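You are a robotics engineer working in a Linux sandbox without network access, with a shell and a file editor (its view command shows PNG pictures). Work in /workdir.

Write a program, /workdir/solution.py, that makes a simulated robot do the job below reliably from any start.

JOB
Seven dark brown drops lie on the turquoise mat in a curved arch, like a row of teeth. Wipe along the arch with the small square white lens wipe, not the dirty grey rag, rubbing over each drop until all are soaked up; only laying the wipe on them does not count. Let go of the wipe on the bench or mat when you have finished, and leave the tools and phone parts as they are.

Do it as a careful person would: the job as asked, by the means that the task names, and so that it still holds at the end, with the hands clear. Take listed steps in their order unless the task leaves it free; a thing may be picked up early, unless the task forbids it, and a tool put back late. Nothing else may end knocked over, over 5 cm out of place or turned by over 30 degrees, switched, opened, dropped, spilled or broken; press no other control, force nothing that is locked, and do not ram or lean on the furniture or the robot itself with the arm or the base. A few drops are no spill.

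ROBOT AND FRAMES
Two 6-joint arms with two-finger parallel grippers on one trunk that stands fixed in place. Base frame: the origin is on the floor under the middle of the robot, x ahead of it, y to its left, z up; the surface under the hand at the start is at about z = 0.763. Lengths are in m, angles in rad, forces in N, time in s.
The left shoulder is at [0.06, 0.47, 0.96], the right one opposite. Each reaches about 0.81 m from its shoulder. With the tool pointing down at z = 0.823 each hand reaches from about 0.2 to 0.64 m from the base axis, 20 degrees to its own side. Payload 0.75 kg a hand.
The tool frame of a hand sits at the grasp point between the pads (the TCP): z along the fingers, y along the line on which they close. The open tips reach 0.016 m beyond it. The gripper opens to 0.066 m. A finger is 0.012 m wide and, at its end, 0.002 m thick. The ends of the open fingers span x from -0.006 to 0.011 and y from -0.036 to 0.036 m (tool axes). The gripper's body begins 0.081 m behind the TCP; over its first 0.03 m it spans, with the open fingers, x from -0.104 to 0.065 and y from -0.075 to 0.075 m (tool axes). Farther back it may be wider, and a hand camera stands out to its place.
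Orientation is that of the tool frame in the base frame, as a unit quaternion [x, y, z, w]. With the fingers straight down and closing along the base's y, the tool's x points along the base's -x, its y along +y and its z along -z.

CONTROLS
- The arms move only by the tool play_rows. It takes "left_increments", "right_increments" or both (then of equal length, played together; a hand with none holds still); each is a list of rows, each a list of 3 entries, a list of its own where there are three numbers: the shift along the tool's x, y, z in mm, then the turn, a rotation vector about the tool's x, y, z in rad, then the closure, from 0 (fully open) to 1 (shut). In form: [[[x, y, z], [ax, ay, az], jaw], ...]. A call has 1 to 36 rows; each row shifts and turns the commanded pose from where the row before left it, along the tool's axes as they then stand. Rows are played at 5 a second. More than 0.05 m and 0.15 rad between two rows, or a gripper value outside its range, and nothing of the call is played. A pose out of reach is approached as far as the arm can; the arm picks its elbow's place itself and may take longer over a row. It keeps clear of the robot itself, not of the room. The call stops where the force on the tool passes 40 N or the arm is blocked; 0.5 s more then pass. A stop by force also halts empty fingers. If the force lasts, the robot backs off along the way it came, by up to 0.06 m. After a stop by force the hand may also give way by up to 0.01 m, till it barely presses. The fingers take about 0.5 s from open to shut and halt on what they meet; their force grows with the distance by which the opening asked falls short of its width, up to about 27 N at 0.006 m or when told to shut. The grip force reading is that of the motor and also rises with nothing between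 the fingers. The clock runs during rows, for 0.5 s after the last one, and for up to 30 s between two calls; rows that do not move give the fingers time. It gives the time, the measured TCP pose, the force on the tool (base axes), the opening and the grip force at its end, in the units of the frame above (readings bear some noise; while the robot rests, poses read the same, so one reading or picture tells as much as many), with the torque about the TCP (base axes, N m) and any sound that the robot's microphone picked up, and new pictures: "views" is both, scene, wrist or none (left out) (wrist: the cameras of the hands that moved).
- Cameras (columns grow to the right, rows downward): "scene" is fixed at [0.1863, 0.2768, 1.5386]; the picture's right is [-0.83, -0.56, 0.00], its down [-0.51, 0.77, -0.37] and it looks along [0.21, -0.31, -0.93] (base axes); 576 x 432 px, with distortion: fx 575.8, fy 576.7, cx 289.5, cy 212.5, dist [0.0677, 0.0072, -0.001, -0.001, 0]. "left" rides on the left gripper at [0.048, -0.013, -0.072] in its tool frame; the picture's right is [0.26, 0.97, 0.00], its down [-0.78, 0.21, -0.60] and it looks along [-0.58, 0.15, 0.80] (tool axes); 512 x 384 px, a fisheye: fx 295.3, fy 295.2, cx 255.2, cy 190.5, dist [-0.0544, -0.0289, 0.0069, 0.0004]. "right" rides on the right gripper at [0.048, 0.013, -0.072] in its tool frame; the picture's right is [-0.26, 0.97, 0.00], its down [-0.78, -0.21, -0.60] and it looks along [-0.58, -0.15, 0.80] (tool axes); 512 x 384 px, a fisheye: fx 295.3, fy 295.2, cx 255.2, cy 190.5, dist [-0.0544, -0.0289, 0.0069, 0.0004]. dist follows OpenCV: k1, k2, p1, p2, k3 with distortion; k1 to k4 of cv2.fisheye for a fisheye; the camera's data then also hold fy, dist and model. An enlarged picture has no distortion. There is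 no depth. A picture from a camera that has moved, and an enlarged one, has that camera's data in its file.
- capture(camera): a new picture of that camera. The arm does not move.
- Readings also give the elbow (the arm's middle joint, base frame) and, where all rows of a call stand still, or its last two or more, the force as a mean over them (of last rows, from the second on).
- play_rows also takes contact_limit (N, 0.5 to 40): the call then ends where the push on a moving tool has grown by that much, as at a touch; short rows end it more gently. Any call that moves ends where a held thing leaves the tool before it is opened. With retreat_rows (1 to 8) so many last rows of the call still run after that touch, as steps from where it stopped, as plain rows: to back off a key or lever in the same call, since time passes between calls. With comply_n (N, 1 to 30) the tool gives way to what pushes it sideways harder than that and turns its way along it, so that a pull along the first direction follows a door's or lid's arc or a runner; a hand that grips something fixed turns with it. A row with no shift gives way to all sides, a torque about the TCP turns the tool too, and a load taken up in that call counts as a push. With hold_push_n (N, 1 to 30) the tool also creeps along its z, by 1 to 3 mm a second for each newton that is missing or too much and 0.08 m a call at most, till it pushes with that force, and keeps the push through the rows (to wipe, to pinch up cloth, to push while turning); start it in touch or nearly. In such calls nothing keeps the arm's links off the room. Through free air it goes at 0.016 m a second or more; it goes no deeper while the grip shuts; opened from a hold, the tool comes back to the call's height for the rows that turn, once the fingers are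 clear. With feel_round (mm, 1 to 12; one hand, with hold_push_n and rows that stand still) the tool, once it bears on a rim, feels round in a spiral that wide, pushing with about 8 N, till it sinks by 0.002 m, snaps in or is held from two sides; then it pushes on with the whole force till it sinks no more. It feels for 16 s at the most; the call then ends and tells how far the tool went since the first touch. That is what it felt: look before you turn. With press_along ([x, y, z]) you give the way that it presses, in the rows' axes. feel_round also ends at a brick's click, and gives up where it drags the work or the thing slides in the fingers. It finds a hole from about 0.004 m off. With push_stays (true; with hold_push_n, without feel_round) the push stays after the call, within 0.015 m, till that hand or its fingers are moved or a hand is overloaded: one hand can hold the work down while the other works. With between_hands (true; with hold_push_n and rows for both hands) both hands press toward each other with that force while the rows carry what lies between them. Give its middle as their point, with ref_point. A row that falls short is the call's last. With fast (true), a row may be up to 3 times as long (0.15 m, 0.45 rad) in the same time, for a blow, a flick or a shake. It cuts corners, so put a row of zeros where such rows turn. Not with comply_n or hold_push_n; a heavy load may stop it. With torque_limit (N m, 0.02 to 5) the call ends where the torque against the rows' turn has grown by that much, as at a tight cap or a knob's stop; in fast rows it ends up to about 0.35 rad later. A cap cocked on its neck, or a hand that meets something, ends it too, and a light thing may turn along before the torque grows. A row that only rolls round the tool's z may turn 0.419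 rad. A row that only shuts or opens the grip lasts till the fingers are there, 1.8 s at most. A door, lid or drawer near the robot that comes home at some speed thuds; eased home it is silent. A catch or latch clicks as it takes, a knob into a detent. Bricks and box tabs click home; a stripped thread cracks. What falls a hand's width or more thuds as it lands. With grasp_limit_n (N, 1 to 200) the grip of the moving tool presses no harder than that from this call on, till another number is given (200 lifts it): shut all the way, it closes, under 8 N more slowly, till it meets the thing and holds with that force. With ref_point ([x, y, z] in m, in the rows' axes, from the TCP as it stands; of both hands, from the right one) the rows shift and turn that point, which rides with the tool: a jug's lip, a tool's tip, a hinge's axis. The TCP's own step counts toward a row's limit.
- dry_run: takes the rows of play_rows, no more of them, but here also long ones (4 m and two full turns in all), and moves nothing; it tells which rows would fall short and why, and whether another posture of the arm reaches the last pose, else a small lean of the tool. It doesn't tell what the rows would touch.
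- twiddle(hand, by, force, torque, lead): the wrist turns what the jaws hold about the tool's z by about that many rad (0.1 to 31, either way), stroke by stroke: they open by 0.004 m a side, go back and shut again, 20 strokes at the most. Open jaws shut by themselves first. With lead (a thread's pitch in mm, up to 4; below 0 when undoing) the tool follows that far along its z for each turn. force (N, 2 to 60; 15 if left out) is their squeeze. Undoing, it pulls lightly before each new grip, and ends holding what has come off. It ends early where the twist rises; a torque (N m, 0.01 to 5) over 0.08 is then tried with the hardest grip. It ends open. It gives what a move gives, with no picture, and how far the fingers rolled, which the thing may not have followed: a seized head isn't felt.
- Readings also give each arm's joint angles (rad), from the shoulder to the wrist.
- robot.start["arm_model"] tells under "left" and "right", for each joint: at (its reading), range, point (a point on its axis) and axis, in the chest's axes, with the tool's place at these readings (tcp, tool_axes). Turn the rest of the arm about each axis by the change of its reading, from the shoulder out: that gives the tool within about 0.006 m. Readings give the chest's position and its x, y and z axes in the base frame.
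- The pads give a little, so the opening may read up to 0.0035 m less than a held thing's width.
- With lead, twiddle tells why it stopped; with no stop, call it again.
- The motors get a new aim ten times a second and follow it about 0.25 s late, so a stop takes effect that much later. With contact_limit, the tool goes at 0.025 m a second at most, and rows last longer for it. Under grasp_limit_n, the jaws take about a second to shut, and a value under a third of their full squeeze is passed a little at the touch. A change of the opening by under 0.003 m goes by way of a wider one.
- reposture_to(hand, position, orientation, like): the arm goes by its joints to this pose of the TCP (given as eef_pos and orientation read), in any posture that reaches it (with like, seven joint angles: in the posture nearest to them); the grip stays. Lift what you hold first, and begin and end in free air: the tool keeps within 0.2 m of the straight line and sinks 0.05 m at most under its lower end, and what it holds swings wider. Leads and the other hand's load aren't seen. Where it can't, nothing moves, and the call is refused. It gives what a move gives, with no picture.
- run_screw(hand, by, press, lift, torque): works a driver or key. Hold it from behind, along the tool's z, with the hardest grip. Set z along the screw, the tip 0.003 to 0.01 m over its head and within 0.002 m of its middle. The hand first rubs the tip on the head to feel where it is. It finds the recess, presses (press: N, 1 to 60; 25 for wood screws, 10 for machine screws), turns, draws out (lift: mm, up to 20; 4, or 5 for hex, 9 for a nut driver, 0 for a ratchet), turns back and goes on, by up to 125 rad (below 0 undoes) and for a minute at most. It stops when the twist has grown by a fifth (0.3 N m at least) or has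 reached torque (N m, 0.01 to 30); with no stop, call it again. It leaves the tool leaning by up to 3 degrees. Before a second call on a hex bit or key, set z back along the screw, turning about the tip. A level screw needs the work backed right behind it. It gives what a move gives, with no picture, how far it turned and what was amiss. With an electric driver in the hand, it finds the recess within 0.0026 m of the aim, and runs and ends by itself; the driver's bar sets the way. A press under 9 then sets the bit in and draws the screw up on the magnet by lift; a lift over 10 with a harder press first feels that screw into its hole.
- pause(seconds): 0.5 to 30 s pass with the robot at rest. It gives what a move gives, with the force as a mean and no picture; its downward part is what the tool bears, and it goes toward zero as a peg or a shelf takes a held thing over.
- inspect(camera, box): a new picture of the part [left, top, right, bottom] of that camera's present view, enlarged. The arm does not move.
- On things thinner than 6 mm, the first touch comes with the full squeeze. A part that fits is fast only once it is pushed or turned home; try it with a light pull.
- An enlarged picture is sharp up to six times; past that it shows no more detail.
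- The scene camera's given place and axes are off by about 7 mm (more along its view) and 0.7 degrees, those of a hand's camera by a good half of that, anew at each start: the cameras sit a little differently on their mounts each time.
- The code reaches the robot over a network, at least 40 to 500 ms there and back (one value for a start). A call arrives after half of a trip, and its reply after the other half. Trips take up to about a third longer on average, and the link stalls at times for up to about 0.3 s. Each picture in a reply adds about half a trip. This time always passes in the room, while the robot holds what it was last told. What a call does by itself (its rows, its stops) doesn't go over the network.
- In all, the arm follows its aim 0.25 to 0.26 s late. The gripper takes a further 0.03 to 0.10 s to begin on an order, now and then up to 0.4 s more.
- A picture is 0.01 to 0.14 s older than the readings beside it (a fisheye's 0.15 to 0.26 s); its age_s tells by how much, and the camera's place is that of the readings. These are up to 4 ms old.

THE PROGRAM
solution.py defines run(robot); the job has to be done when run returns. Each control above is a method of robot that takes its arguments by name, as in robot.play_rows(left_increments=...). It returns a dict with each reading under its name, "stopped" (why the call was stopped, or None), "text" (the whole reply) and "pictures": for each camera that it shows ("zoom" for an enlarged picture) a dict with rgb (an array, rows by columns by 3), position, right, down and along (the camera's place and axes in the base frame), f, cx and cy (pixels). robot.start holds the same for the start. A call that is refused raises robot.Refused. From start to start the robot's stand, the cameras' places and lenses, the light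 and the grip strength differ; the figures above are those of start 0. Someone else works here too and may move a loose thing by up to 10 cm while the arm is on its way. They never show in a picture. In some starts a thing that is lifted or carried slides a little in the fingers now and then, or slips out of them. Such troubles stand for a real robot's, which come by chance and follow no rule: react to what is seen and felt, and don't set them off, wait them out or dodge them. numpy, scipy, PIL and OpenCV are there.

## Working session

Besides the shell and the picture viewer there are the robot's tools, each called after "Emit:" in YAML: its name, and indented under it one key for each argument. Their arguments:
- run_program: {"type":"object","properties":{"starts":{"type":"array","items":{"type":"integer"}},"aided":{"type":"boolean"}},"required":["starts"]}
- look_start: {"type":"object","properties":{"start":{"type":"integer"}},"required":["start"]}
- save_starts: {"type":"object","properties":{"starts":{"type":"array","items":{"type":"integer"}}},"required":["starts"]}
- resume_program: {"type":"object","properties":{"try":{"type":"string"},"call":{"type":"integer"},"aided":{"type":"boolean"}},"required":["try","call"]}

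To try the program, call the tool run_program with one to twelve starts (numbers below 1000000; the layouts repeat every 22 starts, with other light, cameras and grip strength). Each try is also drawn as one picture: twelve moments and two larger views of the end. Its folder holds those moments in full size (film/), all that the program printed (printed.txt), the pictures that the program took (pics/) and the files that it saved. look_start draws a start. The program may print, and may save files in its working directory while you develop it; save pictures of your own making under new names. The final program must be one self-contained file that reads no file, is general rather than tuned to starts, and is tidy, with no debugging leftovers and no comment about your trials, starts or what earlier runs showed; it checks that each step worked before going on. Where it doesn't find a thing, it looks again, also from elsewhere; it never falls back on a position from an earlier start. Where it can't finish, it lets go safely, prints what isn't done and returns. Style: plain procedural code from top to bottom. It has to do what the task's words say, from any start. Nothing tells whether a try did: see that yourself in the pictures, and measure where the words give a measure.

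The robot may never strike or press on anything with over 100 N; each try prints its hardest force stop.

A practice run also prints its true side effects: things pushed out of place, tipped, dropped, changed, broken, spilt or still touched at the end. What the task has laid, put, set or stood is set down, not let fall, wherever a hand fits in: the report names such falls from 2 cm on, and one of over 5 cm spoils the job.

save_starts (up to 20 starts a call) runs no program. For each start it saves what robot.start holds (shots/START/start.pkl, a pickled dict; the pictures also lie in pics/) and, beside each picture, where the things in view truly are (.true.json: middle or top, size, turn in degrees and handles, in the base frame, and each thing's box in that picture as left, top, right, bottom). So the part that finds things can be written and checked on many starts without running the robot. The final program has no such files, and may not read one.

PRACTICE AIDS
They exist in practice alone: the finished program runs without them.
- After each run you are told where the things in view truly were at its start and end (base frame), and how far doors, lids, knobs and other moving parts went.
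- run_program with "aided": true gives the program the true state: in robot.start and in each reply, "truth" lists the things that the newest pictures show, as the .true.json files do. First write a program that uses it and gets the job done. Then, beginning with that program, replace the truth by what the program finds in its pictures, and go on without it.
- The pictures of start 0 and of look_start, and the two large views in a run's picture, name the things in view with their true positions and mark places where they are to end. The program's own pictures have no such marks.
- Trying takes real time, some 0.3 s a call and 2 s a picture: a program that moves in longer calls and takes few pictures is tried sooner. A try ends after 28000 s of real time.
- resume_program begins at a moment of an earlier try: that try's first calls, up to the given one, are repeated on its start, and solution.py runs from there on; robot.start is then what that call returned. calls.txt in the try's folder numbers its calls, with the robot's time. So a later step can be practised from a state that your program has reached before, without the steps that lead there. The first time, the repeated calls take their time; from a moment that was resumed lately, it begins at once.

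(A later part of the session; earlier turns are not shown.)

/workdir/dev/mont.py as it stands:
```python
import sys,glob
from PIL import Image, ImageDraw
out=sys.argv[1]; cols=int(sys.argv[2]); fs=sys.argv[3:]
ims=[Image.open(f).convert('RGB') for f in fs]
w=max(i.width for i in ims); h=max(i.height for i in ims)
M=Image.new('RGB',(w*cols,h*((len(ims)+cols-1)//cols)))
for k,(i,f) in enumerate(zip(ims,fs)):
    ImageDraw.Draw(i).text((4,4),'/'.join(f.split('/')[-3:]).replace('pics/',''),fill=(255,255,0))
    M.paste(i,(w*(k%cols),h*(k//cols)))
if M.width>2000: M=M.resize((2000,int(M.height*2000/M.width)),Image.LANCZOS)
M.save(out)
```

Emit:
run_program:
  starts: [1,2,5,7,10,11]
  aided: true

```text
start 1: the program ran to its end; ended at 48 s after 40 calls; force stops 0; side effects: none; picture: runs/006_start1/film.png
truly, at the start (base frame, m): lens wipe middle [0.34, 0.24, 0.764], its own corners [[0.315, 0.292, 0.767], [0.293, 0.207, 0.763], [0.365, 0.189, 0.764], [0.386, 0.274, 0.766]], 100% lying open; steel spatula middle [0.308, -0.054, 0.765], turned 54.0 degrees; black tweezers arm middle [0.346, -0.049, 0.767], turned to 3.0 degrees (shut 3.0, open 0.0); black tweezers middle [0.353, -0.045, 0.764], turned 29.0 degrees; glue syringe plunger middle [0.367, -0.057, 0.766], slid to 0.0 (shut 0.0, open 0.019); glue syringe middle [0.399, -0.039, 0.766], turned -150.0 degrees; glue crumb middle [0.297, -0.119, 0.764], turned -90.0 degrees; steel spudger middle [0.392, -0.08, 0.766], turned 23.0 degrees; tape scrap middle [0.44, -0.014, 0.763], turned -90.0 degrees; flux syringe plunger middle [0.337, -0.14, 0.766], slid to 0.0 (shut 0.0, open 0.019); flux syringe middle [0.374, -0.129, 0.766], turned -164.0 degrees; crumpled tape middle [0.469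, 0.019, 0.773], turned -91.0 degrees; memory card middle [0.461, 0.066, 0.763], turned -90.0 degrees; plastic disc middle [0.441, 0.12, 0.763], turned -90.0 degrees; spray pump middle [0.585, 0.427, 0.924], slid to -0.0 (shut 0.0, open 0.006); thermal pad middle [0.479, 0.072, 0.768], turned -90.0 degrees
truly, at the end (base frame, m): lens wipe middle [0.308, 0.067, 0.764], its own corners [[0.321, 0.11, 0.763], [0.291, 0.075, 0.763], [0.309, 0.05, 0.763], [0.348, 0.059, 0.772]], 47% lying open; flux syringe plunger middle [0.337, -0.14, 0.766], slid to 0.0 (shut 0.0, open 0.019); glue crumb middle [0.297, -0.119, 0.764], turned -90.0 degrees; flux syringe middle [0.374, -0.129, 0.766], turned -164.0 degrees; steel tweezers arm middle [0.363, -0.158, 0.767], turned to 3.0 degrees (shut 3.0, open 0.0); steel tweezers middle [0.369, -0.156, 0.764], turned 16.0 degrees; data plug middle [0.291, -0.18, 0.768], turned 165.0 degrees; steel spatula middle [0.308, -0.054, 0.765], turned 54.0 degrees; black tweezers arm middle [0.346, -0.049, 0.767], turned to 3.0 degrees (shut 3.0, open 0.0); black tweezers middle [0.353, -0.045, 0.764], turned 29.0 degrees; glue syringe plunger middle [0.367, -0.057, 0.766], slid to 0.0 (shut 0.0, open 0.019); abrasive pad middle [0.308, -0.213, 0.767], turned -91.0 degrees; back film middle [0.369, -0.196, 0.766], turned -90.0 degrees; steel spudger middle [0.392, -0.08, 0.766], turned 23.0 degrees; glue syringe middle [0.399, -0.039, 0.766], turned -150.0 degrees; film tab middle [0.347, 0.336, 0.76], turned -90.0 degrees
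truly, parts that move: black tweezers arm turns from 3 (shut) to 0 (open) degrees: 3 at the start, 3 to 3 on the way, 3 at the end; glue syringe plunger slides from 0 (shut) to 19 (open) mm: 0 at the start, 0 to 0 on the way, 0 at the end; flux syringe plunger slides from 0 (shut) to 19 (open) mm: 0 at the start, 0 to 0 on the way, 0 at the end; spray pump slides from 0 (shut) to 6 (open) mm: -0 at the start, -0 to -0 on the way, -0 at the end; steel tweezers arm turns from 3 (shut) to 0 (open) degrees: 3 at the start, 3 to 3 on the way, 3 at the end
ne
    wipe [0.329, 0.158, 0.771] [[0.308, 0.199, 0.794], [0.304, 0.117, 0.782], [0.347, 0.156, 0.763], [0.372, 0.183, 0.769]] 0.7
slide err [-0.9 -0.4] t 24.5 p [0.3694 0.1542 0.7821] aim-p [4.2 2.2 6.8] F [-15.5, 10.9, 8.8] open 0.0464 g 0.3 stop None
    wipe [0.342, 0.15, 0.77] [[0.307, 0.169, 0.8], [0.329, 0.107, 0.767], [0.352, 0.153, 0.763], [0.364, 0.193, 0.771]] 0.62
slide err [0.9 0.9] t 26.7 p [0.3885 0.1386 0.7822] aim-p [ 1.8 -2.1  6.7] F [-15.6, 13.3, 9.1] open 0.0455 g 0.0 stop None
    wipe [0.355, 0.134, 0.768] [[0.314, 0.139, 0.792], [0.349, 0.093, 0.769], [0.366, 0.137, 0.763], [0.361, 0.181, 0.773]] 0.6
slide err [3.1 1.5] t 29.1 p [0.3981 0.1141 0.7825] aim-p [-4.3 -5.4  6.4] F [-11.5, 18.8, 7.8] open 0.0452 g 0.1 stop None
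    wipe [0.367, 0.112, 0.768] [[0.326, 0.121, 0.791], [0.357, 0.075, 0.763], [0.38, 0.116, 0.763], [0.376, 0.159, 0.77]] 0.6
slide err [1.6 2.6] t 31.5 p [0.3892 0.0917 0.7824] aim-p [-9.7 -7.7  6.5] F [-9.1, 18.0, 8.8] open 0.0449 g 0.0 stop None
    wipe [0.367, 0.096, 0.765] [[0.32, 0.112, 0.772], [0.354, 0.073, 0.763], [0.381, 0.096, 0.763], [0.387, 0.138, 0.769]] 0.56
slide err [0.8 0.6] t 33.9 p [0.3708 0.0703 0.7823] aim-p [-12.1  -7.3   6.6] F [-5.9, 18.4, 8.9] open 0.0449 g 0.1 stop None
    wipe [0.358, 0.077, 0.765] [[0.319, 0.104, 0.768], [0.344, 0.062, 0.763], [0.372, 0.073, 0.763], [0.388, 0.11, 0.769]] 0.53
slide err [6.3 0.9] t 36.1 p [0.3512 0.0648 0.7824] aim-p [-20.3  -5.1   6.5] F [19.5, -12.2, 8.6] open 0.0452 g 0.1 stop None
    wipe [0.348, 0.069, 0.765] [[0.319, 0.108, 0.766], [0.328, 0.059, 0.763], [0.362, 0.06, 0.763], [0.378, 0.097, 0.772]] 0.51
slide err [ 1.  -0.6] t 37.9 p [0.3334 0.0604 0.7821] aim-p [-21.4  -4.3   6.8] F [18.3, -11.5, 10.2] open 0.0449 g 0.0 stop None
    wipe [0.336, 0.063, 0.764] [[0.318, 0.108, 0.763], [0.316, 0.057, 0.763], [0.347, 0.051, 0.763], [0.372, 0.082, 0.772]] 0.49
slide err [-4.3 -4.8] t 42.7 p [0.303  0.0762 0.7817] aim-p [-15.3   5.5   7.2] F [15.5, -17.5, 9.1] open 0.0464 g 2.0 stop None
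    wipe [0.316, 0.064, 0.764] [[0.32, 0.109, 0.763], [0.296, 0.068, 0.763], [0.32, 0.047, 0.763], [0.357, 0.064, 0.772]] 0.47
lift t 44.7 p [0.2873 0.0897 0.8113] aim-p [ 0.4 -8.  17.7] F [-0.2, 2.1, -9.8] open 0.0461 g 0.1 stop None
    wipe [0.308, 0.067, 0.764] [[0.321, 0.11, 0.763], [0.291, 0.075, 0.763], [0.309, 0.05, 0.763], [0.348, 0.059, 0.772]] 0.47
away t 47.5 p [0.3208 0.3584 0.9166] aim-p [-0.8  1.6  3.4] F [12.3, -5.8, -3.0] open 0.0461 g 0.0 stop None

start 2: the program ran to its end; ended at 52 s after 39 calls; force stops 0; side effects: none; picture: runs/006_start2/film.png
truly, at the start (base frame, m): lens wipe middle [0.39, 0.24, 0.764], its own corners [[0.365, 0.292, 0.767], [0.343, 0.206, 0.763], [0.415, 0.189, 0.764], [0.436, 0.274, 0.766]], 100% lying open; steel spatula middle [0.358, -0.054, 0.765], turned 54.0 degrees; new screen middle [0.443, 0.38, 0.769], turned -178.0 degrees; spray pump middle [0.635, 0.427, 0.924], slid to -0.0 (shut 0.0, open 0.006); open phone frame middle [0.435, 0.378, 0.765], turned 179.0 degrees; black tweezers arm middle [0.396, -0.049, 0.767], turned to 3.0 degrees (shut 3.0, open 0.0); backlight panel middle [0.427, 0.375, 0.761], turned -177.0 degrees; film tab middle [0.397, 0.336, 0.76], turned -90.0 degrees; black tweezers middle [0.403, -0.045, 0.764], turned 29.0 degrees; glue crumb middle [0.347, -0.119, 0.764], turned -90.0 degrees; glue syringe plunger middle [0.417, -0.058, 0.766], slid to 0.0 (shut 0.0, open 0.019); charging port flex middle [0.484, 0.266, 0.766], turned -118.0 degrees; contact strip middle [0.344, 0.427, 0.76], turned -90.0 degrees; contact strip middle [0.338, 0.429, 0.76], turned -90.0 degrees; glue syringe middle [0.449, -0.039, 0.766], turned -150.0 degrees; tape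 wad middle [0.341, 0.442, 0.761], turned -90.0 degrees
truly, at the end (base frame, m): lens wipe middle [0.361, 0.064, 0.764], its own corners [[0.389, 0.09, 0.763], [0.347, 0.062, 0.763], [0.358, 0.052, 0.763], [0.4, 0.07, 0.763]], 31% lying open; flux syringe plunger middle [0.387, -0.14, 0.766], slid to 0.0 (shut 0.0, open 0.019); glue crumb middle [0.347, -0.119, 0.764], turned -90.0 degrees; flux syringe middle [0.424, -0.129, 0.766], turned -164.0 degrees; steel tweezers arm middle [0.413, -0.158, 0.767], turned to 3.0 degrees (shut 3.0, open 0.0); steel tweezers middle [0.419, -0.156, 0.764], turned 16.0 degrees; data plug middle [0.341, -0.181, 0.768], turned 165.0 degrees; steel spatula middle [0.358, -0.054, 0.765], turned 54.0 degrees; black tweezers arm middle [0.396, -0.049, 0.767], turned to 3.0 degrees (shut 3.0, open 0.0); black tweezers middle [0.403, -0.045, 0.764], turned 29.0 degrees; glue syringe plunger middle [0.417, -0.058, 0.766], slid to 0.0 (shut 0.0, open 0.019); abrasive pad middle [0.358, -0.213, 0.767], turned -91.0 degrees; back film middle [0.419, -0.196, 0.766], turned -90.0 degrees; steel spudger middle [0.442, -0.08, 0.766], turned 23.0 degrees; glue syringe middle [0.449, -0.039, 0.766], turned -150.0 degrees; film tab middle [0.397, 0.336, 0.76], turned -90.0 degrees
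truly, parts that move: spray pump slides from 0 (shut) to 6 (open) mm: -0 at the start, -0 to -0 on the way, -0 at the end; black tweezers arm turns from 3 (shut) to 0 (open) degrees: 3 at the start, 3 to 3 on the way, 3 at the end; glue syringe plunger slides from 0 (shut) to 19 (open) mm: 0 at the start, 0 to 0 on the way, 0 at the end; flux syringe plunger slides from 0 (shut) to 19 (open) mm: 0 at the start, 0 to 0 on the way, 0 at the end; steel tweezers arm turns from 3 (shut) to 0 (open) degrees: 3 at the start, 3 to 3 on the way, 3 at the end
ipe [0.377, 0.157, 0.768] [[0.355, 0.206, 0.766], [0.342, 0.121, 0.767], [0.392, 0.147, 0.763], [0.421, 0.176, 0.763]] 0.77
slide err [-0.1 -1.1] t 25.2 p [0.4202 0.1535 0.7818] aim-p [2.7 4.3 4.9] F [-17.3, 11.2, 7.8] open 0.0628 g 0.0 stop None
    wipe [0.391, 0.151, 0.769] [[0.355, 0.186, 0.763], [0.376, 0.116, 0.781], [0.396, 0.145, 0.763], [0.421, 0.176, 0.763]] 0.56
slide err [2.1 0.9] t 27.6 p [0.4397 0.1386 0.7818] aim-p [-0.9  0.1  4.9] F [-17.1, 16.3, 9.1] open 0.0626 g 0.1 stop None
    wipe [0.407, 0.137, 0.769] [[0.37, 0.166, 0.768], [0.397, 0.101, 0.782], [0.413, 0.128, 0.763], [0.419, 0.176, 0.763]] 0.52
slide err [2. 3.] t 30.1 p [0.447  0.1156 0.7823] aim-p [-6.2 -4.8  4.4] F [-15.3, 18.5, 8.0] open 0.0623 g 0.1 stop None
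    wipe [0.415, 0.118, 0.769] [[0.382, 0.149, 0.766], [0.403, 0.079, 0.78], [0.421, 0.11, 0.763], [0.422, 0.157, 0.763]] 0.5
slide err [0.9 1.5] t 32.8 p [0.4385 0.0906 0.7824] aim-p [-10.3  -6.    4.3] F [-13.1, 19.0, 8.1] open 0.0623 g 0.0 stop None
    wipe [0.416, 0.096, 0.768] [[0.398, 0.137, 0.769], [0.392, 0.067, 0.763], [0.421, 0.087, 0.763], [0.43, 0.133, 0.763]] 0.47
slide err [-0.2  1.1] t 35.5 p [0.4198 0.0708 0.7821] aim-p [-12.   -6.    4.6] F [-11.2, 20.7, 8.4] open 0.0623 g 0.1 stop None
    wipe [0.409, 0.078, 0.768] [[0.412, 0.117, 0.768], [0.392, 0.063, 0.763], [0.412, 0.069, 0.763], [0.43, 0.112, 0.763]] 0.34
slide err [7.  1.5] t 38.0 p [0.4019 0.0654 0.7821] aim-p [-20.8  -4.6   4.6] F [20.9, -12.8, 8.3] open 0.0625 g 0.0 stop None
    wipe [0.397, 0.071, 0.766] [[0.4, 0.107, 0.763], [0.383, 0.059, 0.763], [0.402, 0.061, 0.763], [0.418, 0.104, 0.763]] 0.32
slide err [ 0.8 -0.8] t 40.3 p [0.3831 0.0602 0.782 ] aim-p [-21.7  -3.5   4.7] F [20.7, -12.4, 8.6] open 0.0625 g 0.1 stop None
    wipe [0.384, 0.064, 0.764] [[0.393, 0.101, 0.763], [0.373, 0.054, 0.763], [0.389, 0.052, 0.763], [0.411, 0.093, 0.763]] 0.34
slide err [-4.9 -5. ] t 45.9 p [0.3524 0.076  0.7815] aim-p [-14.5   6.6   5.2] F [15.9, -18.7, 8.3] open 0.0633 g 1.4 stop None
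    wipe [0.366, 0.063, 0.764] [[0.39, 0.093, 0.763], [0.353, 0.059, 0.763], [0.368, 0.05, 0.763], [0.405, 0.076, 0.763]] 0.33
lift t 48.2 p [0.3388 0.0872 0.8139] aim-p [-0.9 -4.6 15.1] F [10.3, -12.6, -7.5] open 0.0631 g 0.0 stop None
    wipe [0.361, 0.064, 0.764] [[0.389, 0.09, 0.763], [0.347, 0.062, 0.763], [0.358, 0.052, 0.763], [0.4, 0.07, 0.763]] 0.31
away t 51.3 p [0.3721 0.3563 0.9129] aim-p [-2.1  3.7  7.1] F [13.7, -4.5, -1.9] open 0.0631 g 0.0 stop None

start 5: the program ran to its end; ended at 54 s after 43 calls; force stops 0; side effects: none; picture: runs/006_start5/film.png
truly, at the start (base frame, m): lens wipe middle [0.39, 0.24, 0.764], its own corners [[0.365, 0.292, 0.767], [0.343, 0.206, 0.763], [0.415, 0.189, 0.764], [0.436, 0.274, 0.766]], 100% lying open; laminator lid middle [0.436, 0.602, 0.861], turned to -0.0 degrees (shut 0.0, open 100.0); tape wad middle [0.341, 0.442, 0.761], turned -90.0 degrees; laminator power switch middle [0.297, 0.575, 0.809], turned to -12.0 degrees (shut -12.0, open 12.0); contact strip middle [0.344, 0.427, 0.76], turned -90.0 degrees; contact strip middle [0.338, 0.429, 0.76], turned -90.0 degrees; new screen middle [0.443, 0.38, 0.769], turned -178.0 degrees; open phone frame middle [0.435, 0.378, 0.765], turned 179.0 degrees; backlight panel middle [0.427, 0.375, 0.761], turned -177.0 degrees; vacuum laminator middle [0.435, 0.602, 0.806], turned -90.0 degrees; film tab middle [0.397, 0.336, 0.76], turned -90.0 degrees; spray pump middle [0.635, 0.427, 0.924], slid to -0.0 (shut 0.0, open 0.006); steel spatula middle [0.358, -0.054, 0.765], turned 54.0 degrees; black tweezers arm middle [0.396, -0.049, 0.767], turned to 3.0 degrees (shut 3.0, open 0.0); black tweezers middle [0.403, -0.045, 0.764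], turned 29.0 degrees; foil scrap middle [0.532, 0.439, 0.76], turned -90.0 degrees
truly, at the end (base frame, m): lens wipe middle [0.39, 0.254, 0.767], its own corners [[0.364, 0.303, 0.766], [0.353, 0.217, 0.763], [0.407, 0.215, 0.788], [0.435, 0.285, 0.772]], 94% lying open; flux syringe plunger middle [0.387, -0.14, 0.766], slid to 0.0 (shut 0.0, open 0.019); glue crumb middle [0.347, -0.119, 0.764], turned -90.0 degrees; flux syringe middle [0.424, -0.129, 0.766], turned -164.0 degrees; steel tweezers arm middle [0.413, -0.158, 0.767], turned to 3.0 degrees (shut 3.0, open 0.0); steel tweezers middle [0.419, -0.156, 0.764], turned 16.0 degrees; data plug middle [0.341, -0.181, 0.768], turned 165.0 degrees; steel spatula middle [0.358, -0.054, 0.765], turned 54.0 degrees; black tweezers arm middle [0.396, -0.049, 0.767], turned to 3.0 degrees (shut 3.0, open 0.0); black tweezers middle [0.403, -0.045, 0.764], turned 29.0 degrees; glue syringe plunger middle [0.417, -0.058, 0.766], slid to 0.0 (shut 0.0, open 0.019); steel spudger middle [0.442, -0.08, 0.766], turned 23.0 degrees; abrasive pad middle [0.358, -0.213, 0.767], turned -91.0 degrees; back film middle [0.419, -0.196, 0.766], turned -90.0 degrees; glue syringe middle [0.449, -0.039, 0.766], turned -150.0 degrees; precision screwdriver middle [0.494, -0.099, 0.768], turned 178.0 degrees
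truly, parts that move: laminator lid turns from 0 (shut) to 100 (open) degrees: -0 at the start, -0 to -0 on the way, -0 at the end; laminator power switch turns from -12 (shut) to 12 (open) degrees: -12 at the start, -12 to -12 on the way, -12 at the end; spray pump slides from 0 (shut) to 6 (open) mm: -0 at the start, -0 to -0 on the way, -0 at the end; black tweezers arm turns from 3 (shut) to 0 (open) degrees: 3 at the start, 3 to 3 on the way, 3 at the end; flux syringe plunger slides from 0 (shut) to 19 (open) mm: 0 at the start, 0 to 0 on the way, 0 at the end; steel tweezers arm turns from 3 (shut) to 0 (open) degrees: 3 at the start, 3 to 3 on the way, 3 at the end; glue syringe plunger slides from 0 (shut) to 19 (open) mm: 0 at the start, 0 to 0 on the way, 0 at the end
5, 0.6, -9.8] open 0.0 g 25.7 stop None
    wipe [0.39, 0.254, 0.767] [[0.364, 0.303, 0.766], [0.353, 0.217, 0.763], [0.407, 0.215, 0.788], [0.435, 0.285, 0.772]] 0.94
hover t 30.6 p [0.3809 0.1633 0.7836] aim-p [-5.3 -1.4 -6.4] F [3.8, -2.2, 5.4] open 0.0 g 26.0 stop None
hov t 32.0 p [0.3885 0.162  0.7821] aim-p [ 0.5 -2.3 -4.5] F [-12.4, 10.3, 3.9] open 0.0 g 25.9 stop None
    wipe [0.39, 0.254, 0.767] [[0.364, 0.303, 0.766], [0.353, 0.217, 0.763], [0.407, 0.215, 0.788], [0.435, 0.285, 0.772]] 0.94
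hov t 34.5 p [0.4198 0.1551 0.7835] aim-p [ 1.  -2.8 -4.7] F [-13.6, 11.6, 2.2] open 0.0 g 25.6 stop None
    wipe [0.39, 0.254, 0.767] [[0.364, 0.303, 0.766], [0.353, 0.217, 0.763], [0.407, 0.215, 0.788], [0.435, 0.285, 0.772]] 0.94
hov t 36.7 p [0.4387 0.1394 0.7827] aim-p [-0.1 -4.5 -3.4] F [-15.3, 12.9, 2.7] open 0.0 g 26.1 stop None
    wipe [0.39, 0.254, 0.767] [[0.364, 0.303, 0.766], [0.353, 0.217, 0.763], [0.407, 0.215, 0.788], [0.435, 0.285, 0.772]] 0.94
hov t 38.9 p [0.4468 0.1132 0.7821] aim-p [-1.9 -5.1 -1.8] F [-14.6, 15.5, 2.6] open 0.0 g 25.8 stop None
    wipe [0.39, 0.254, 0.767] [[0.364, 0.303, 0.766], [0.353, 0.217, 0.763], [0.407, 0.215, 0.788], [0.435, 0.285, 0.772]] 0.94
hov t 41.1 p [0.4377 0.0893 0.7847] aim-p [-2.  -5.3 -3.2] F [-15.5, 16.6, 1.7] open 0.0 g 25.7 stop None
    wipe [0.39, 0.254, 0.767] [[0.364, 0.303, 0.766], [0.353, 0.217, 0.763], [0.407, 0.215, 0.788], [0.435, 0.285, 0.772]] 0.94
hov t 43.3 p [0.4207 0.0694 0.7837] aim-p [-2.7 -5.  -2.3] F [-15.9, 18.2, 2.3] open 0.0 g 25.3 stop None
    wipe [0.39, 0.254, 0.767] [[0.364, 0.303, 0.766], [0.353, 0.217, 0.763], [0.407, 0.215, 0.788], [0.435, 0.285, 0.772]] 0.94
hov t 45.5 p [0.4043 0.0682 0.7783] aim-p [-12.1  -9.3   3.5] F [20.1, -16.0, 1.3] open 0.0 g 25.8 stop None
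    wipe [0.39, 0.254, 0.767] [[0.364, 0.303, 0.766], [0.353, 0.217, 0.763], [0.407, 0.215, 0.788], [0.435, 0.285, 0.772]] 0.94
hov t 47.4 p [0.3802 0.0622 0.7782] aim-p [-10.  -10.5   6.7] F [17.6, -15.7, -0.5] open 0.0 g 25.9 stop None
    wipe [0.39, 0.254, 0.767] [[0.364, 0.303, 0.766], [0.353, 0.217, 0.763], [0.407, 0.215, 0.788], [0.435, 0.285, 0.772]] 0.94
lift t 50.9 p [0.3693 0.0617 0.8252] aim-p [  0.9 -10.    3.8] F [-0.4, 1.6, -8.8] open 0.0 g 26.2 stop None
    wipe [0.39, 0.254, 0.767] [[0.364, 0.303, 0.766], [0.353, 0.217, 0.763], [0.407, 0.215, 0.788], [0.435, 0.285, 0.772]] 0.94
away t 53.9 p [0.373  0.3582 0.9336] aim-p [ -3.    1.8 -13.6] F [14.1, -6.6, -2.0] open 0.0 g 25.7 stop None

start 7: the program ran to its end; ended at 126 s after 88 calls; force stops 0; side effects: wipe is still touched; picture: runs/006_start7/film.png
truly, at the start (base frame, m): lens wipe middle [0.34, 0.24, 0.764], its own corners [[0.315, 0.292, 0.767], [0.293, 0.206, 0.763], [0.365, 0.189, 0.764], [0.386, 0.274, 0.766]], 100% lying open; steel spatula middle [0.308, -0.054, 0.765], turned 54.0 degrees; black tweezers arm middle [0.346, -0.049, 0.767], turned to 3.0 degrees (shut 3.0, open 0.0); black tweezers middle [0.353, -0.045, 0.764], turned 29.0 degrees; glue syringe plunger middle [0.367, -0.058, 0.766], slid to 0.0 (shut 0.0, open 0.019); laminator lid middle [0.386, 0.602, 0.861], turned to -0.0 degrees (shut 0.0, open 100.0); glue syringe middle [0.399, -0.039, 0.766], turned -150.0 degrees; glue crumb middle [0.297, -0.119, 0.764], turned -90.0 degrees; new screen middle [0.393, 0.38, 0.769], turned -178.0 degrees; steel spudger middle [0.392, -0.08, 0.766], turned 23.0 degrees; open phone frame middle [0.385, 0.378, 0.765], turned 179.0 degrees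; backlight panel middle [0.377, 0.375, 0.761], turned -177.0 degrees; spray pump middle [0.585, 0.427, 0.924], slid to -0.0 (shut 0.0, open 0.006); flux syringe plunger middle [0.337, -0.14, 0.766], slid to 0.0 (shut 0.0, open 0.019); tape wad middle [0.291, 0.442, 0.761], turned -90.0 degrees; flux syringe middle [0.374, -0.129, 0.766], turned -164.0 degrees
truly, at the end (base frame, m): lens wipe middle [0.327, 0.358, 0.928], its own corners [[0.326, 0.36, 0.927], [0.321, 0.347, 0.923], [0.348, 0.344, 0.921], [0.349, 0.357, 0.921]], 13% lying open; flux syringe plunger middle [0.337, -0.14, 0.766], slid to 0.0 (shut 0.0, open 0.019); glue crumb middle [0.297, -0.119, 0.764], turned -90.0 degrees; flux syringe middle [0.374, -0.129, 0.766], turned -164.0 degrees; steel tweezers arm middle [0.363, -0.158, 0.767], turned to 3.0 degrees (shut 3.0, open 0.0); steel tweezers middle [0.369, -0.156, 0.764], turned 16.0 degrees; data plug middle [0.291, -0.181, 0.768], turned 165.0 degrees; steel spatula middle [0.308, -0.054, 0.765], turned 54.0 degrees; black tweezers arm middle [0.346, -0.049, 0.767], turned to 3.0 degrees (shut 3.0, open 0.0); black tweezers middle [0.353, -0.045, 0.764], turned 29.0 degrees; glue syringe plunger middle [0.367, -0.058, 0.766], slid to 0.0 (shut 0.0, open 0.019); abrasive pad middle [0.308, -0.213, 0.767], turned -91.0 degrees; back film middle [0.369, -0.196, 0.766], turned -90.0 degrees; steel spudger middle [0.392, -0.08, 0.766], turned 23.0 degrees; glue syringe middle [0.399, -0.039, 0.766], turned -150.0 degrees; precision screwdriver middle [0.444, -0.099, 0.768], turned 178.0 degrees
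truly, parts that move: black tweezers arm turns from 3 (shut) to 0 (open) degrees: 3 at the start, 3 to 3 on the way, 3 at the end; glue syringe plunger slides from 0 (shut) to 19 (open) mm: 0 at the start, 0 to 0 on the way, 0 at the end; laminator lid turns from 0 (shut) to 100 (open) degrees: -0 at the start, -0 to -0 on the way, -0 at the end; spray pump slides from 0 (shut) to 6 (open) mm: -0 at the start, -0 to -0 on the way, -0 at the end; flux syringe plunger slides from 0 (shut) to 19 (open) mm: 0 at the start, 0 to 0 on the way, 0 at the end; steel tweezers arm turns from 3 (shut) to 0 (open) degrees: 3 at the start, 3 to 3 on the way, 3 at the end
[-2.2 -5.7  8.6] F [-1.7, 1.9, -8.7] open 0.0014 g 21.8 stop None
touch t 47.7 p [0.3725 0.1557 0.7801] aim-p [-8.9  1.  -0.3] F [0.8, 3.0, 7.6] open 0.0014 g 22.1 stop None
    wipe [0.37, 0.159, 0.765] [[0.373, 0.19, 0.763], [0.343, 0.147, 0.763], [0.384, 0.124, 0.768], [0.403, 0.158, 0.763]] 0.39
lift t 52.7 p [0.3661 0.1624 0.8057] aim-p [-2.5 -5.7  8.3] F [3.5, -3.5, -7.7] open 0.0014 g 22.3 stop None
touch t 62.9 p [0.3856 0.1373 0.78  ] aim-p [-6.2 -1.   2.5] F [-7.7, 8.5, 7.2] open 0.0014 g 21.8 stop None
    wipe [0.386, 0.142, 0.765] [[0.39, 0.167, 0.763], [0.368, 0.127, 0.763], [0.407, 0.115, 0.763], [0.415, 0.144, 0.763]] 0.31
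lift t 67.9 p [0.3809 0.1423 0.8024] aim-p [-1.5 -6.  11.6] F [-1.5, 1.9, -7.7] open 0.0014 g 21.9 stop None
touch t 76.0 p [0.3958 0.1117 0.7801] aim-p [-8.1  0.3 -2. ] F [-1.5, 3.5, 5.9] open 0.0014 g 22.4 stop None
    wipe [0.397, 0.116, 0.765] [[0.405, 0.136, 0.763], [0.385, 0.105, 0.763], [0.421, 0.098, 0.763], [0.425, 0.114, 0.763]] 0.22
lift t 80.9 p [0.3889 0.1187 0.8021] aim-p [-1.2 -6.7 11.9] F [-1.1, 1.8, -7.8] open 0.0014 g 22.1 stop None
touch t 89.0 p [0.3892 0.0883 0.7801] aim-p [-8.9  0.1 -0.5] F [-1.4, 3.7, 7.1] open 0.0014 g 21.9 stop None
    wipe [0.391, 0.092, 0.765] [[0.395, 0.103, 0.763], [0.38, 0.081, 0.763], [0.413, 0.074, 0.763], [0.416, 0.089, 0.763]] 0.21
lift t 94.0 p [0.3821 0.0963 0.8027] aim-p [-1.8 -7.9 11.3] F [0.1, 1.6, -7.7] open 0.0014 g 21.7 stop None
touch t 102.1 p [0.3714 0.0679 0.78  ] aim-p [-8.5  0.7 -1.3] F [-1.4, 2.9, 5.9] open 0.0014 g 21.9 stop None
    wipe [0.373, 0.071, 0.765] [[0.373, 0.075, 0.763], [0.364, 0.059, 0.763], [0.396, 0.056, 0.763], [0.398, 0.069, 0.763]] 0.17
lift t 107.1 p [0.3649 0.076  0.8003] aim-p [-2.  -7.4 13.7] F [-1.0, 2.2, -8.6] open 0.0014 g 21.9 stop None
touch t 113.6 p [0.3459 0.0625 0.7799] aim-p [-8.6  2.  -1.5] F [2.4, -3.5, 12.0] open 0.0014 g 21.5 stop None
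    wipe [0.348, 0.065, 0.765] [[0.349, 0.066, 0.763], [0.341, 0.053, 0.763], [0.372, 0.052, 0.763], [0.371, 0.064, 0.763]] 0.15
lift t 118.6 p [0.3397 0.0713 0.7972] aim-p [-2.4 -6.8 16.8] F [-0.7, 1.0, -8.4] open 0.0014 g 22.3 stop None
lift t 122.0 p [0.3393 0.0702 0.8386] aim-p [-2.  -5.7 -9.6] F [-1.0, 1.7, -9.0] open 0.0014 g 22.1 stop None
    wipe [0.342, 0.072, 0.822] [[0.342, 0.074, 0.822], [0.336, 0.061, 0.817], [0.363, 0.058, 0.815], [0.364, 0.071, 0.815]] 0.12
away t 125.4 p [0.3252 0.3575 0.9441] aim-p [ -5.2   2.5 -24.1] F [11.6, -6.4, -1.2] open 0.0014 g 21.8 stop None

start 10: the program ran to its end; ended at 66 s after 48 calls; force stops 0; side effects: none; picture: runs/006_start10/film.png
truly, at the start (base frame, m): lens wipe middle [0.34, 0.24, 0.764], its own corners [[0.315, 0.292, 0.767], [0.293, 0.206, 0.763], [0.365, 0.189, 0.764], [0.386, 0.274, 0.766]], 100% lying open; laminator lid middle [0.386, 0.602, 0.861], turned to -0.0 degrees (shut 0.0, open 100.0); steel spatula middle [0.308, -0.054, 0.765], turned 54.0 degrees; black tweezers arm middle [0.346, -0.049, 0.767], turned to 3.0 degrees (shut 3.0, open 0.0); black tweezers middle [0.353, -0.045, 0.764], turned 29.0 degrees; glue syringe plunger middle [0.367, -0.058, 0.766], slid to 0.0 (shut 0.0, open 0.019); glue syringe middle [0.399, -0.039, 0.766], turned -150.0 degrees; vacuum laminator middle [0.385, 0.602, 0.806], turned -90.0 degrees; laminator power switch middle [0.247, 0.575, 0.809], turned to -12.0 degrees (shut -12.0, open 12.0); tape wad middle [0.291, 0.442, 0.761], turned -90.0 degrees; new screen middle [0.393, 0.38, 0.769], turned -178.0 degrees; glue crumb middle [0.297, -0.119, 0.764], turned -90.0 degrees; steel spudger middle [0.392, -0.08,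 0.766], turned 23.0 degrees; open phone frame middle [0.385, 0.378, 0.765], turned 179.0 degrees; tape scrap middle [0.44, -0.014, 0.763], turned -90.0 degrees; backlight panel middle [0.377, 0.375, 0.761], turned -177.0 degrees
truly, at the end (base frame, m): lens wipe middle [0.338, 0.24, 0.766], its own corners [[0.318, 0.287, 0.78], [0.293, 0.208, 0.763], [0.366, 0.194, 0.765], [0.381, 0.271, 0.766]], 95% lying open; flux syringe plunger middle [0.337, -0.14, 0.766], slid to 0.0 (shut 0.0, open 0.019); glue crumb middle [0.297, -0.119, 0.764], turned -90.0 degrees; flux syringe middle [0.374, -0.129, 0.766], turned -164.0 degrees; steel tweezers arm middle [0.363, -0.158, 0.767], turned to 3.0 degrees (shut 3.0, open 0.0); steel tweezers middle [0.369, -0.156, 0.764], turned 16.0 degrees; data plug middle [0.291, -0.181, 0.768], turned 165.0 degrees; steel spatula middle [0.308, -0.054, 0.765], turned 54.0 degrees; black tweezers arm middle [0.346, -0.049, 0.767], turned to 3.0 degrees (shut 3.0, open 0.0); glue syringe plunger middle [0.367, -0.058, 0.766], slid to 0.0 (shut 0.0, open 0.019); black tweezers middle [0.353, -0.045, 0.764], turned 29.0 degrees; back film middle [0.369, -0.196, 0.766], turned -90.0 degrees; abrasive pad middle [0.308, -0.213, 0.767], turned -91.0 degrees; steel spudger middle [0.392, -0.08, 0.766], turned 23.0 degrees; glue syringe middle [0.399, -0.039, 0.766], turned -150.0 degrees; orange pry card middle [0.414, -0.198, 0.766], turned -90.0 degrees
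truly, parts that move: laminator lid turns from 0 (shut) to 100 (open) degrees: -0 at the start, -0 to -0 on the way, -0 at the end; black tweezers arm turns from 3 (shut) to 0 (open) degrees: 3 at the start, 3 to 3 on the way, 3 at the end; glue syringe plunger slides from 0 (shut) to 19 (open) mm: 0 at the start, 0 to 0 on the way, 0 at the end; laminator power switch turns from -12 (shut) to 12 (open) degrees: -12 at the start, -12 to -12 on the way, -12 at the end; flux syringe plunger slides from 0 (shut) to 19 (open) mm: 0 at the start, 0 to 0 on the way, 0 at the end; steel tweezers arm turns from 3 (shut) to 0 (open) degrees: 3 at the start, 3 to 3 on the way, 3 at the end
 0.763], [0.366, 0.194, 0.765], [0.381, 0.271, 0.766]] 0.95
touch t 32.9 p [0.3318 0.1637 0.7787] aim-p [-3.2 -1.6  3.7] F [0.7, 0.7, 8.2] open 0.0 g 18.9 stop None
slide err [3. 0.] t 35.6 p [0.3473 0.1611 0.7798] aim-p [-0.3 -2.8  2.6] F [-9.4, 9.0, 3.2] open 0.0 g 19.1 stop None
    wipe [0.338, 0.24, 0.766] [[0.318, 0.287, 0.78], [0.293, 0.208, 0.763], [0.366, 0.194, 0.765], [0.381, 0.271, 0.766]] 0.95
slide err [-1.2 -1.7] t 38.7 p [0.3691 0.1529 0.7788] aim-p [ 0.8 -1.5  3.6] F [-12.1, 10.5, 6.4] open 0.0 g 18.0 stop None
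    wipe [0.338, 0.24, 0.766] [[0.318, 0.287, 0.78], [0.293, 0.208, 0.763], [0.366, 0.194, 0.765], [0.381, 0.271, 0.766]] 0.95
slide err [-1. -1.] t 42.0 p [0.3866 0.1367 0.7786] aim-p [ 0.6 -2.7  3.8] F [-14.7, 14.1, 8.2] open 0.0 g 18.5 stop None
    wipe [0.338, 0.24, 0.766] [[0.318, 0.287, 0.78], [0.293, 0.208, 0.763], [0.366, 0.194, 0.765], [0.381, 0.271, 0.766]] 0.95
slide err [0.7 0.5] t 45.3 p [0.3957 0.1131 0.7786] aim-p [-2.7 -5.1  3.8] F [-9.5, 12.6, 8.1] open 0.0 g 18.5 stop None
    wipe [0.338, 0.24, 0.766] [[0.318, 0.287, 0.78], [0.293, 0.208, 0.763], [0.366, 0.194, 0.765], [0.381, 0.271, 0.766]] 0.95
slide err [-0.5  2.4] t 48.6 p [0.3871 0.0915 0.7785] aim-p [-6.1 -7.5  3.9] F [-7.0, 12.8, 4.0] open 0.0 g 18.7 stop None
    wipe [0.338, 0.24, 0.766] [[0.318, 0.287, 0.78], [0.293, 0.208, 0.763], [0.366, 0.194, 0.765], [0.381, 0.271, 0.766]] 0.95
slide err [-0.8  0.6] t 52.1 p [0.3692 0.0703 0.7787] aim-p [-7.1 -7.1  3.7] F [-7.5, 15.9, 7.0] open 0.0 g 19.4 stop None
    wipe [0.338, 0.24, 0.766] [[0.318, 0.287, 0.78], [0.293, 0.208, 0.763], [0.366, 0.194, 0.765], [0.381, 0.271, 0.766]] 0.95
slide err [9.6 3.2] t 55.4 p [0.3545 0.0671 0.7785] aim-p [-18.8  -7.1   3.9] F [17.3, -9.5, 7.1] open 0.0 g 18.7 stop None
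    wipe [0.338, 0.24, 0.766] [[0.318, 0.287, 0.78], [0.293, 0.208, 0.763], [0.366, 0.194, 0.765], [0.381, 0.271, 0.766]] 0.95
slide err [0.8 0.1] t 58.5 p [0.3331 0.0611 0.7786] aim-p [-19.5  -7.3   3.8] F [13.0, -3.3, 6.6] open 0.0 g 18.7 stop None
    wipe [0.338, 0.24, 0.766] [[0.318, 0.287, 0.78], [0.293, 0.208, 0.763], [0.366, 0.194, 0.765], [0.381, 0.271, 0.766]] 0.95
lift t 62.2 p [0.3141 0.0625 0.816 ] aim-p [-0.5 -8.7 13. ] F [-1.9, 3.8, -8.7] open 0.0 g 19.1 stop None
    wipe [0.338, 0.24, 0.766] [[0.318, 0.287, 0.78], [0.293, 0.208, 0.763], [0.366, 0.194, 0.765], [0.381, 0.271, 0.766]] 0.95
away t 65.3 p [0.3223 0.3574 0.9252] aim-p [-2.3  2.6 -5.2] F [11.3, -6.2, -0.3] open 0.0 g 19.2 stop None

start 11: the program ran to its end; ended at 47 s after 39 calls; force stops 0; side effects: none; picture: runs/006_start11/film.png
truly, at the start (base frame, m): lens wipe middle [0.39, 0.24, 0.764], its own corners [[0.365, 0.292, 0.767], [0.343, 0.207, 0.763], [0.415, 0.189, 0.764], [0.436, 0.274, 0.766]], 100% lying open; new screen middle [0.442, 0.38, 0.769], turned -178.0 degrees; contact strip middle [0.343, 0.427, 0.76], turned -90.0 degrees; laminator lid middle [0.436, 0.602, 0.861], turned to -0.0 degrees (shut 0.0, open 100.0); tape wad middle [0.341, 0.442, 0.761], turned -90.0 degrees; contact strip middle [0.338, 0.429, 0.76], turned -90.0 degrees; steel spatula middle [0.358, -0.054, 0.765], turned 54.0 degrees; open phone frame middle [0.435, 0.378, 0.765], turned 179.0 degrees; backlight panel middle [0.426, 0.375, 0.761], turned -177.0 degrees; black tweezers arm middle [0.396, -0.049, 0.767], turned to 3.0 degrees (shut 3.0, open 0.0); film tab middle [0.397, 0.336, 0.76], turned -90.0 degrees; black tweezers middle [0.403, -0.045, 0.764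], turned 29.0 degrees; glue crumb middle [0.347, -0.119, 0.764], turned -90.0 degrees; laminator power switch middle [0.297, 0.575, 0.809], turned to -12.0 degrees (shut -12.0, open 12.0); glue syringe plunger middle [0.417, -0.057, 0.766], slid to 0.0 (shut 0.0, open 0.019); vacuum laminator middle [0.435, 0.602, 0.806], turned -90.0 degrees
truly, at the end (base frame, m): lens wipe middle [0.344, 0.086, 0.764], its own corners [[0.337, 0.129, 0.763], [0.337, 0.102, 0.763], [0.356, 0.062, 0.763], [0.382, 0.08, 0.763]], 40% lying open; flux syringe plunger middle [0.387, -0.14, 0.766], slid to 0.0 (shut 0.0, open 0.019); glue crumb middle [0.347, -0.119, 0.764], turned -90.0 degrees; flux syringe middle [0.424, -0.129, 0.766], turned -164.0 degrees; steel tweezers arm middle [0.413, -0.158, 0.767], turned to 3.0 degrees (shut 3.0, open 0.0); steel tweezers middle [0.419, -0.156, 0.764], turned 16.0 degrees; data plug middle [0.341, -0.18, 0.768], turned 165.0 degrees; steel spatula middle [0.358, -0.054, 0.765], turned 54.0 degrees; black tweezers arm middle [0.396, -0.049, 0.767], turned to 3.0 degrees (shut 3.0, open 0.0); black tweezers middle [0.403, -0.045, 0.764], turned 29.0 degrees; glue syringe plunger middle [0.417, -0.057, 0.766], slid to 0.0 (shut 0.0, open 0.019); abrasive pad middle [0.358, -0.213, 0.767], turned -91.0 degrees; steel spudger middle [0.442, -0.08, 0.766], turned 23.0 degrees; back film middle [0.419, -0.196, 0.766], turned -90.0 degrees; glue syringe middle [0.449, -0.039, 0.766], turned -150.0 degrees; film tab middle [0.397, 0.336, 0.76], turned -90.0 degrees
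truly, parts that move: laminator lid turns from 0 (shut) to 100 (open) degrees: -0 at the start, -0 to -0 on the way, -0 at the end; black tweezers arm turns from 3 (shut) to 0 (open) degrees: 3 at the start, 3 to 3 on the way, 3 at the end; laminator power switch turns from -12 (shut) to 12 (open) degrees: -12 at the start, -12 to -12 on the way, -12 at the end; glue syringe plunger slides from 0 (shut) to 19 (open) mm: 0 at the start, 0 to 0 on the way, 0 at the end; steel tweezers arm turns from 3 (shut) to 0 (open) degrees: 3 at the start, 3 to 3 on the way, 3 at the end; flux syringe plunger slides from 0 (shut) to 19 (open) mm: 0 at the start, 0 to 0 on the way, 0 at the end
stop None
    wipe [0.379, 0.164, 0.769] [[0.351, 0.194, 0.795], [0.343, 0.141, 0.767], [0.403, 0.155, 0.763], [0.414, 0.197, 0.766]] 0.62
slide err [-0.7 -0.6] t 23.0 p [0.4196 0.154  0.7821] aim-p [4.2 2.7 6.5] F [-17.0, 9.3, 7.8] open 0.021 g 0.1 stop None
    wipe [0.398, 0.152, 0.77] [[0.37, 0.151, 0.801], [0.372, 0.131, 0.774], [0.418, 0.151, 0.763], [0.408, 0.19, 0.771]] 0.42
slide err [2.4 1.4] t 25.2 p [0.44   0.1391 0.7822] aim-p [ 0.3 -2.   6.4] F [-15.3, 13.8, 8.9] open 0.0204 g 0.1 stop None
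    wipe [0.418, 0.139, 0.768] [[0.389, 0.136, 0.799], [0.39, 0.125, 0.763], [0.441, 0.138, 0.763], [0.426, 0.176, 0.768]] 0.36
slide err [2.8 2.7] t 27.6 p [0.4478 0.1153 0.7826] aim-p [-5.8 -6.6  6. ] F [-13.2, 16.6, 7.2] open 0.0202 g 0.0 stop None
    wipe [0.429, 0.12, 0.767] [[0.39, 0.122, 0.789], [0.403, 0.117, 0.763], [0.452, 0.116, 0.763], [0.444, 0.156, 0.764]] 0.39
slide err [0.7 2.1] t 30.1 p [0.4383 0.0912 0.7828] aim-p [-9.8 -8.4  5.8] F [-10.1, 17.5, 8.6] open 0.0202 g 0.0 stop None
    wipe [0.426, 0.102, 0.767] [[0.395, 0.126, 0.79], [0.403, 0.105, 0.763], [0.445, 0.091, 0.763], [0.452, 0.131, 0.763]] 0.4
slide err [-1.3 -0.1] t 32.5 p [0.4187 0.0696 0.7831] aim-p [-10.2  -7.2   5.5] F [-9.1, 17.8, 7.1] open 0.0206 g 0.0 stop None
    wipe [0.412, 0.081, 0.766] [[0.384, 0.112, 0.784], [0.39, 0.088, 0.763], [0.428, 0.068, 0.763], [0.444, 0.102, 0.763]] 0.43
slide err [7.3 3.1] t 34.7 p [0.4022 0.067  0.783 ] aim-p [-19.5  -7.2   5.6] F [19.5, -10.4, 9.6] open 0.0202 g 0.0 stop None
    wipe [0.401, 0.076, 0.766] [[0.382, 0.112, 0.785], [0.386, 0.089, 0.763], [0.417, 0.062, 0.763], [0.437, 0.089, 0.763]] 0.4
slide err [2.1 0.6] t 36.7 p [0.3844 0.0616 0.7832] aim-p [-21.4  -8.1   5.4] F [17.6, -8.3, 9.7] open 0.02 g 0.1 stop None
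    wipe [0.384, 0.07, 0.765] [[0.365, 0.107, 0.782], [0.371, 0.083, 0.763], [0.4, 0.055, 0.763], [0.422, 0.08, 0.763]] 0.41
slide err [-5.5 -5.6] t 41.6 p [0.3518 0.0754 0.7832] aim-p [-13.5   3.2   5.4] F [16.1, -15.6, 8.2] open 0.021 g 0.9 stop None
    wipe [0.354, 0.08, 0.764] [[0.342, 0.123, 0.767], [0.344, 0.096, 0.763], [0.368, 0.056, 0.763], [0.393, 0.079, 0.763]] 0.42
lift t 43.6 p [0.3376 0.0857 0.8101] aim-p [ 0.7 -7.1 18.9] F [0.0, -0.2, -8.2] open 0.0208 g 0.0 stop None
    wipe [0.344, 0.086, 0.764] [[0.337, 0.129, 0.763], [0.337, 0.102, 0.763], [0.356, 0.062, 0.763], [0.382, 0.08, 0.763]] 0.4
away t 46.4 p [0.3707 0.3593 0.9159] aim-p [-0.7  0.7  4.1] F [12.4, -5.4, -2.0] open 0.0208 g 0.1 stop None
```

```bash
cd /workdir; python3 dev/mont.py /tmp/a.png 3 $(for s in 1 2 11 7 5 10; do ls runs/006_start$s/pics/*_zoom.png | tail -1; done); python3 dev/mont.py /tmp/b.png 5 runs/006_start1/pics/*_zoom.png; grep -h -E "close|touch" runs/006_start{5,7,10}/printed.txt | head -24 | cut -c1-150
```

```text
touch t 13.2 p [0.3981 0.2412 0.7803] aim-p [-4.5 -2.3  7.9] F [1.7, 0.4, 13.9] open 0.0455 g 0.1 stop None
close t 18.9 p [0.3969 0.2388 0.7804] aim-p [-3.3  0.1  7.8] F [-4.8, 1.1, 10.0] open 0.0349 g 0.2 stop None
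close t 20.4 p [0.3959 0.2365 0.7801] aim-p [-2.3  2.4  8.1] F [-2.3, -1.9, 10.0] open 0.0234 g 0.8 stop None
close t 22.7 p [0.3964 0.237  0.7797] aim-p [-2.8  1.9  8.5] F [-1.6, -2.6, 11.6] open 0.0118 g 1.0 stop None
close t 24.8 p [0.3968 0.2383 0.7795] aim-p [-3.2  0.6  8.7] F [-0.5, 0.0, 10.7] open 0.0 g 26.1 stop None
touch t 15.9 p [0.3488 0.2397 0.781 ] aim-p [-4.6  0.3  8. ] F [0.2, 1.1, 7.9] open 0.046 g 0.3 stop None
close t 18.8 p [0.3487 0.2395 0.78  ] aim-p [-4.5  0.5  9. ] F [-2.4, 1.4, 12.0] open 0.0337 g 0.1 stop None
close t 20.0 p [0.3495 0.2399 0.78  ] aim-p [-5.3  0.1  9. ] F [-3.7, 3.8, 8.8] open 0.0231 g 3.1 stop None
close t 21.3 p [0.3495 0.2398 0.7801] aim-p [-5.3  0.2  8.9] F [1.3, -0.2, 1.9] open 0.0138 g 0.0 stop stopped in row 1 (left hand): the held thing le
close t 23.3 p [0.3504 0.2395 0.7798] aim-p [-6.2  0.5  9.2] F [-1.8, 0.3, 13.6] open 0.0014 g 21.9 stop None
touch t 34.5 p [0.3463 0.1601 0.7799] aim-p [-8.7  1.2  0.5] F [2.8, -0.7, 8.7] open 0.0014 g 22.2 stop None
touch t 47.7 p [0.3725 0.1557 0.7801] aim-p [-8.9  1.  -0.3] F [0.8, 3.0, 7.6] open 0.0014 g 22.1 stop None
touch t 62.9 p [0.3856 0.1373 0.78  ] aim-p [-6.2 -1.   2.5] F [-7.7, 8.5, 7.2] open 0.0014 g 21.8 stop None
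touch t 76.0 p [0.3958 0.1117 0.7801] aim-p [-8.1  0.3 -2. ] F [-1.5, 3.5, 5.9] open 0.0014 g 22.4 stop None
touch t 89.0 p [0.3892 0.0883 0.7801] aim-p [-8.9  0.1 -0.5] F [-1.4, 3.7, 7.1] open 0.0014 g 21.9 stop None
touch t 102.1 p [0.3714 0.0679 0.78  ] aim-p [-8.5  0.7 -1.3] F [-1.4, 2.9, 5.9] open 0.0014 g 21.9 stop None
touch t 113.6 p [0.3459 0.0625 0.7799] aim-p [-8.6  2.  -1.5] F [2.4, -3.5, 12.0] open 0.0014 g 21.5 stop None
touch t 15.0 p [0.3483 0.2401 0.7799] aim-p [-4.3 -0.2 10. ] F [2.6, -0.3, 7.5] open 0.0214 g 0.0 stop None
close t 16.8 p [0.3483 0.2403 0.7799] aim-p [-4.3 -0.4 10. ] F [-1.0, 2.0, 8.0] open 0.016 g 0.1 stop None
close t 18.1 p [0.3483 0.2397 0.7798] aim-p [-4.3  0.2 10.1] F [-1.3, 0.9, 8.9] open 0.0102 g 0.0 stop None
close t 19.1 p [0.3484 0.2388 0.7797] aim-p [-4.4  1.1 10.2] F [3.2, -3.7, 10.7] open 0.0048 g 0.1 stop None
close t 20.2 p [0.3486 0.2389 0.7796] aim-p [-4.6  1.  10.3] F [4.1, -4.2, 11.3] open 0.0 g 18.8 stop None
touch t 32.9 p [0.3318 0.1637 0.7787] aim-p [-3.2 -1.6  3.7] F [0.7, 0.7, 8.2] open 0.0 g 18.9 stop None
```

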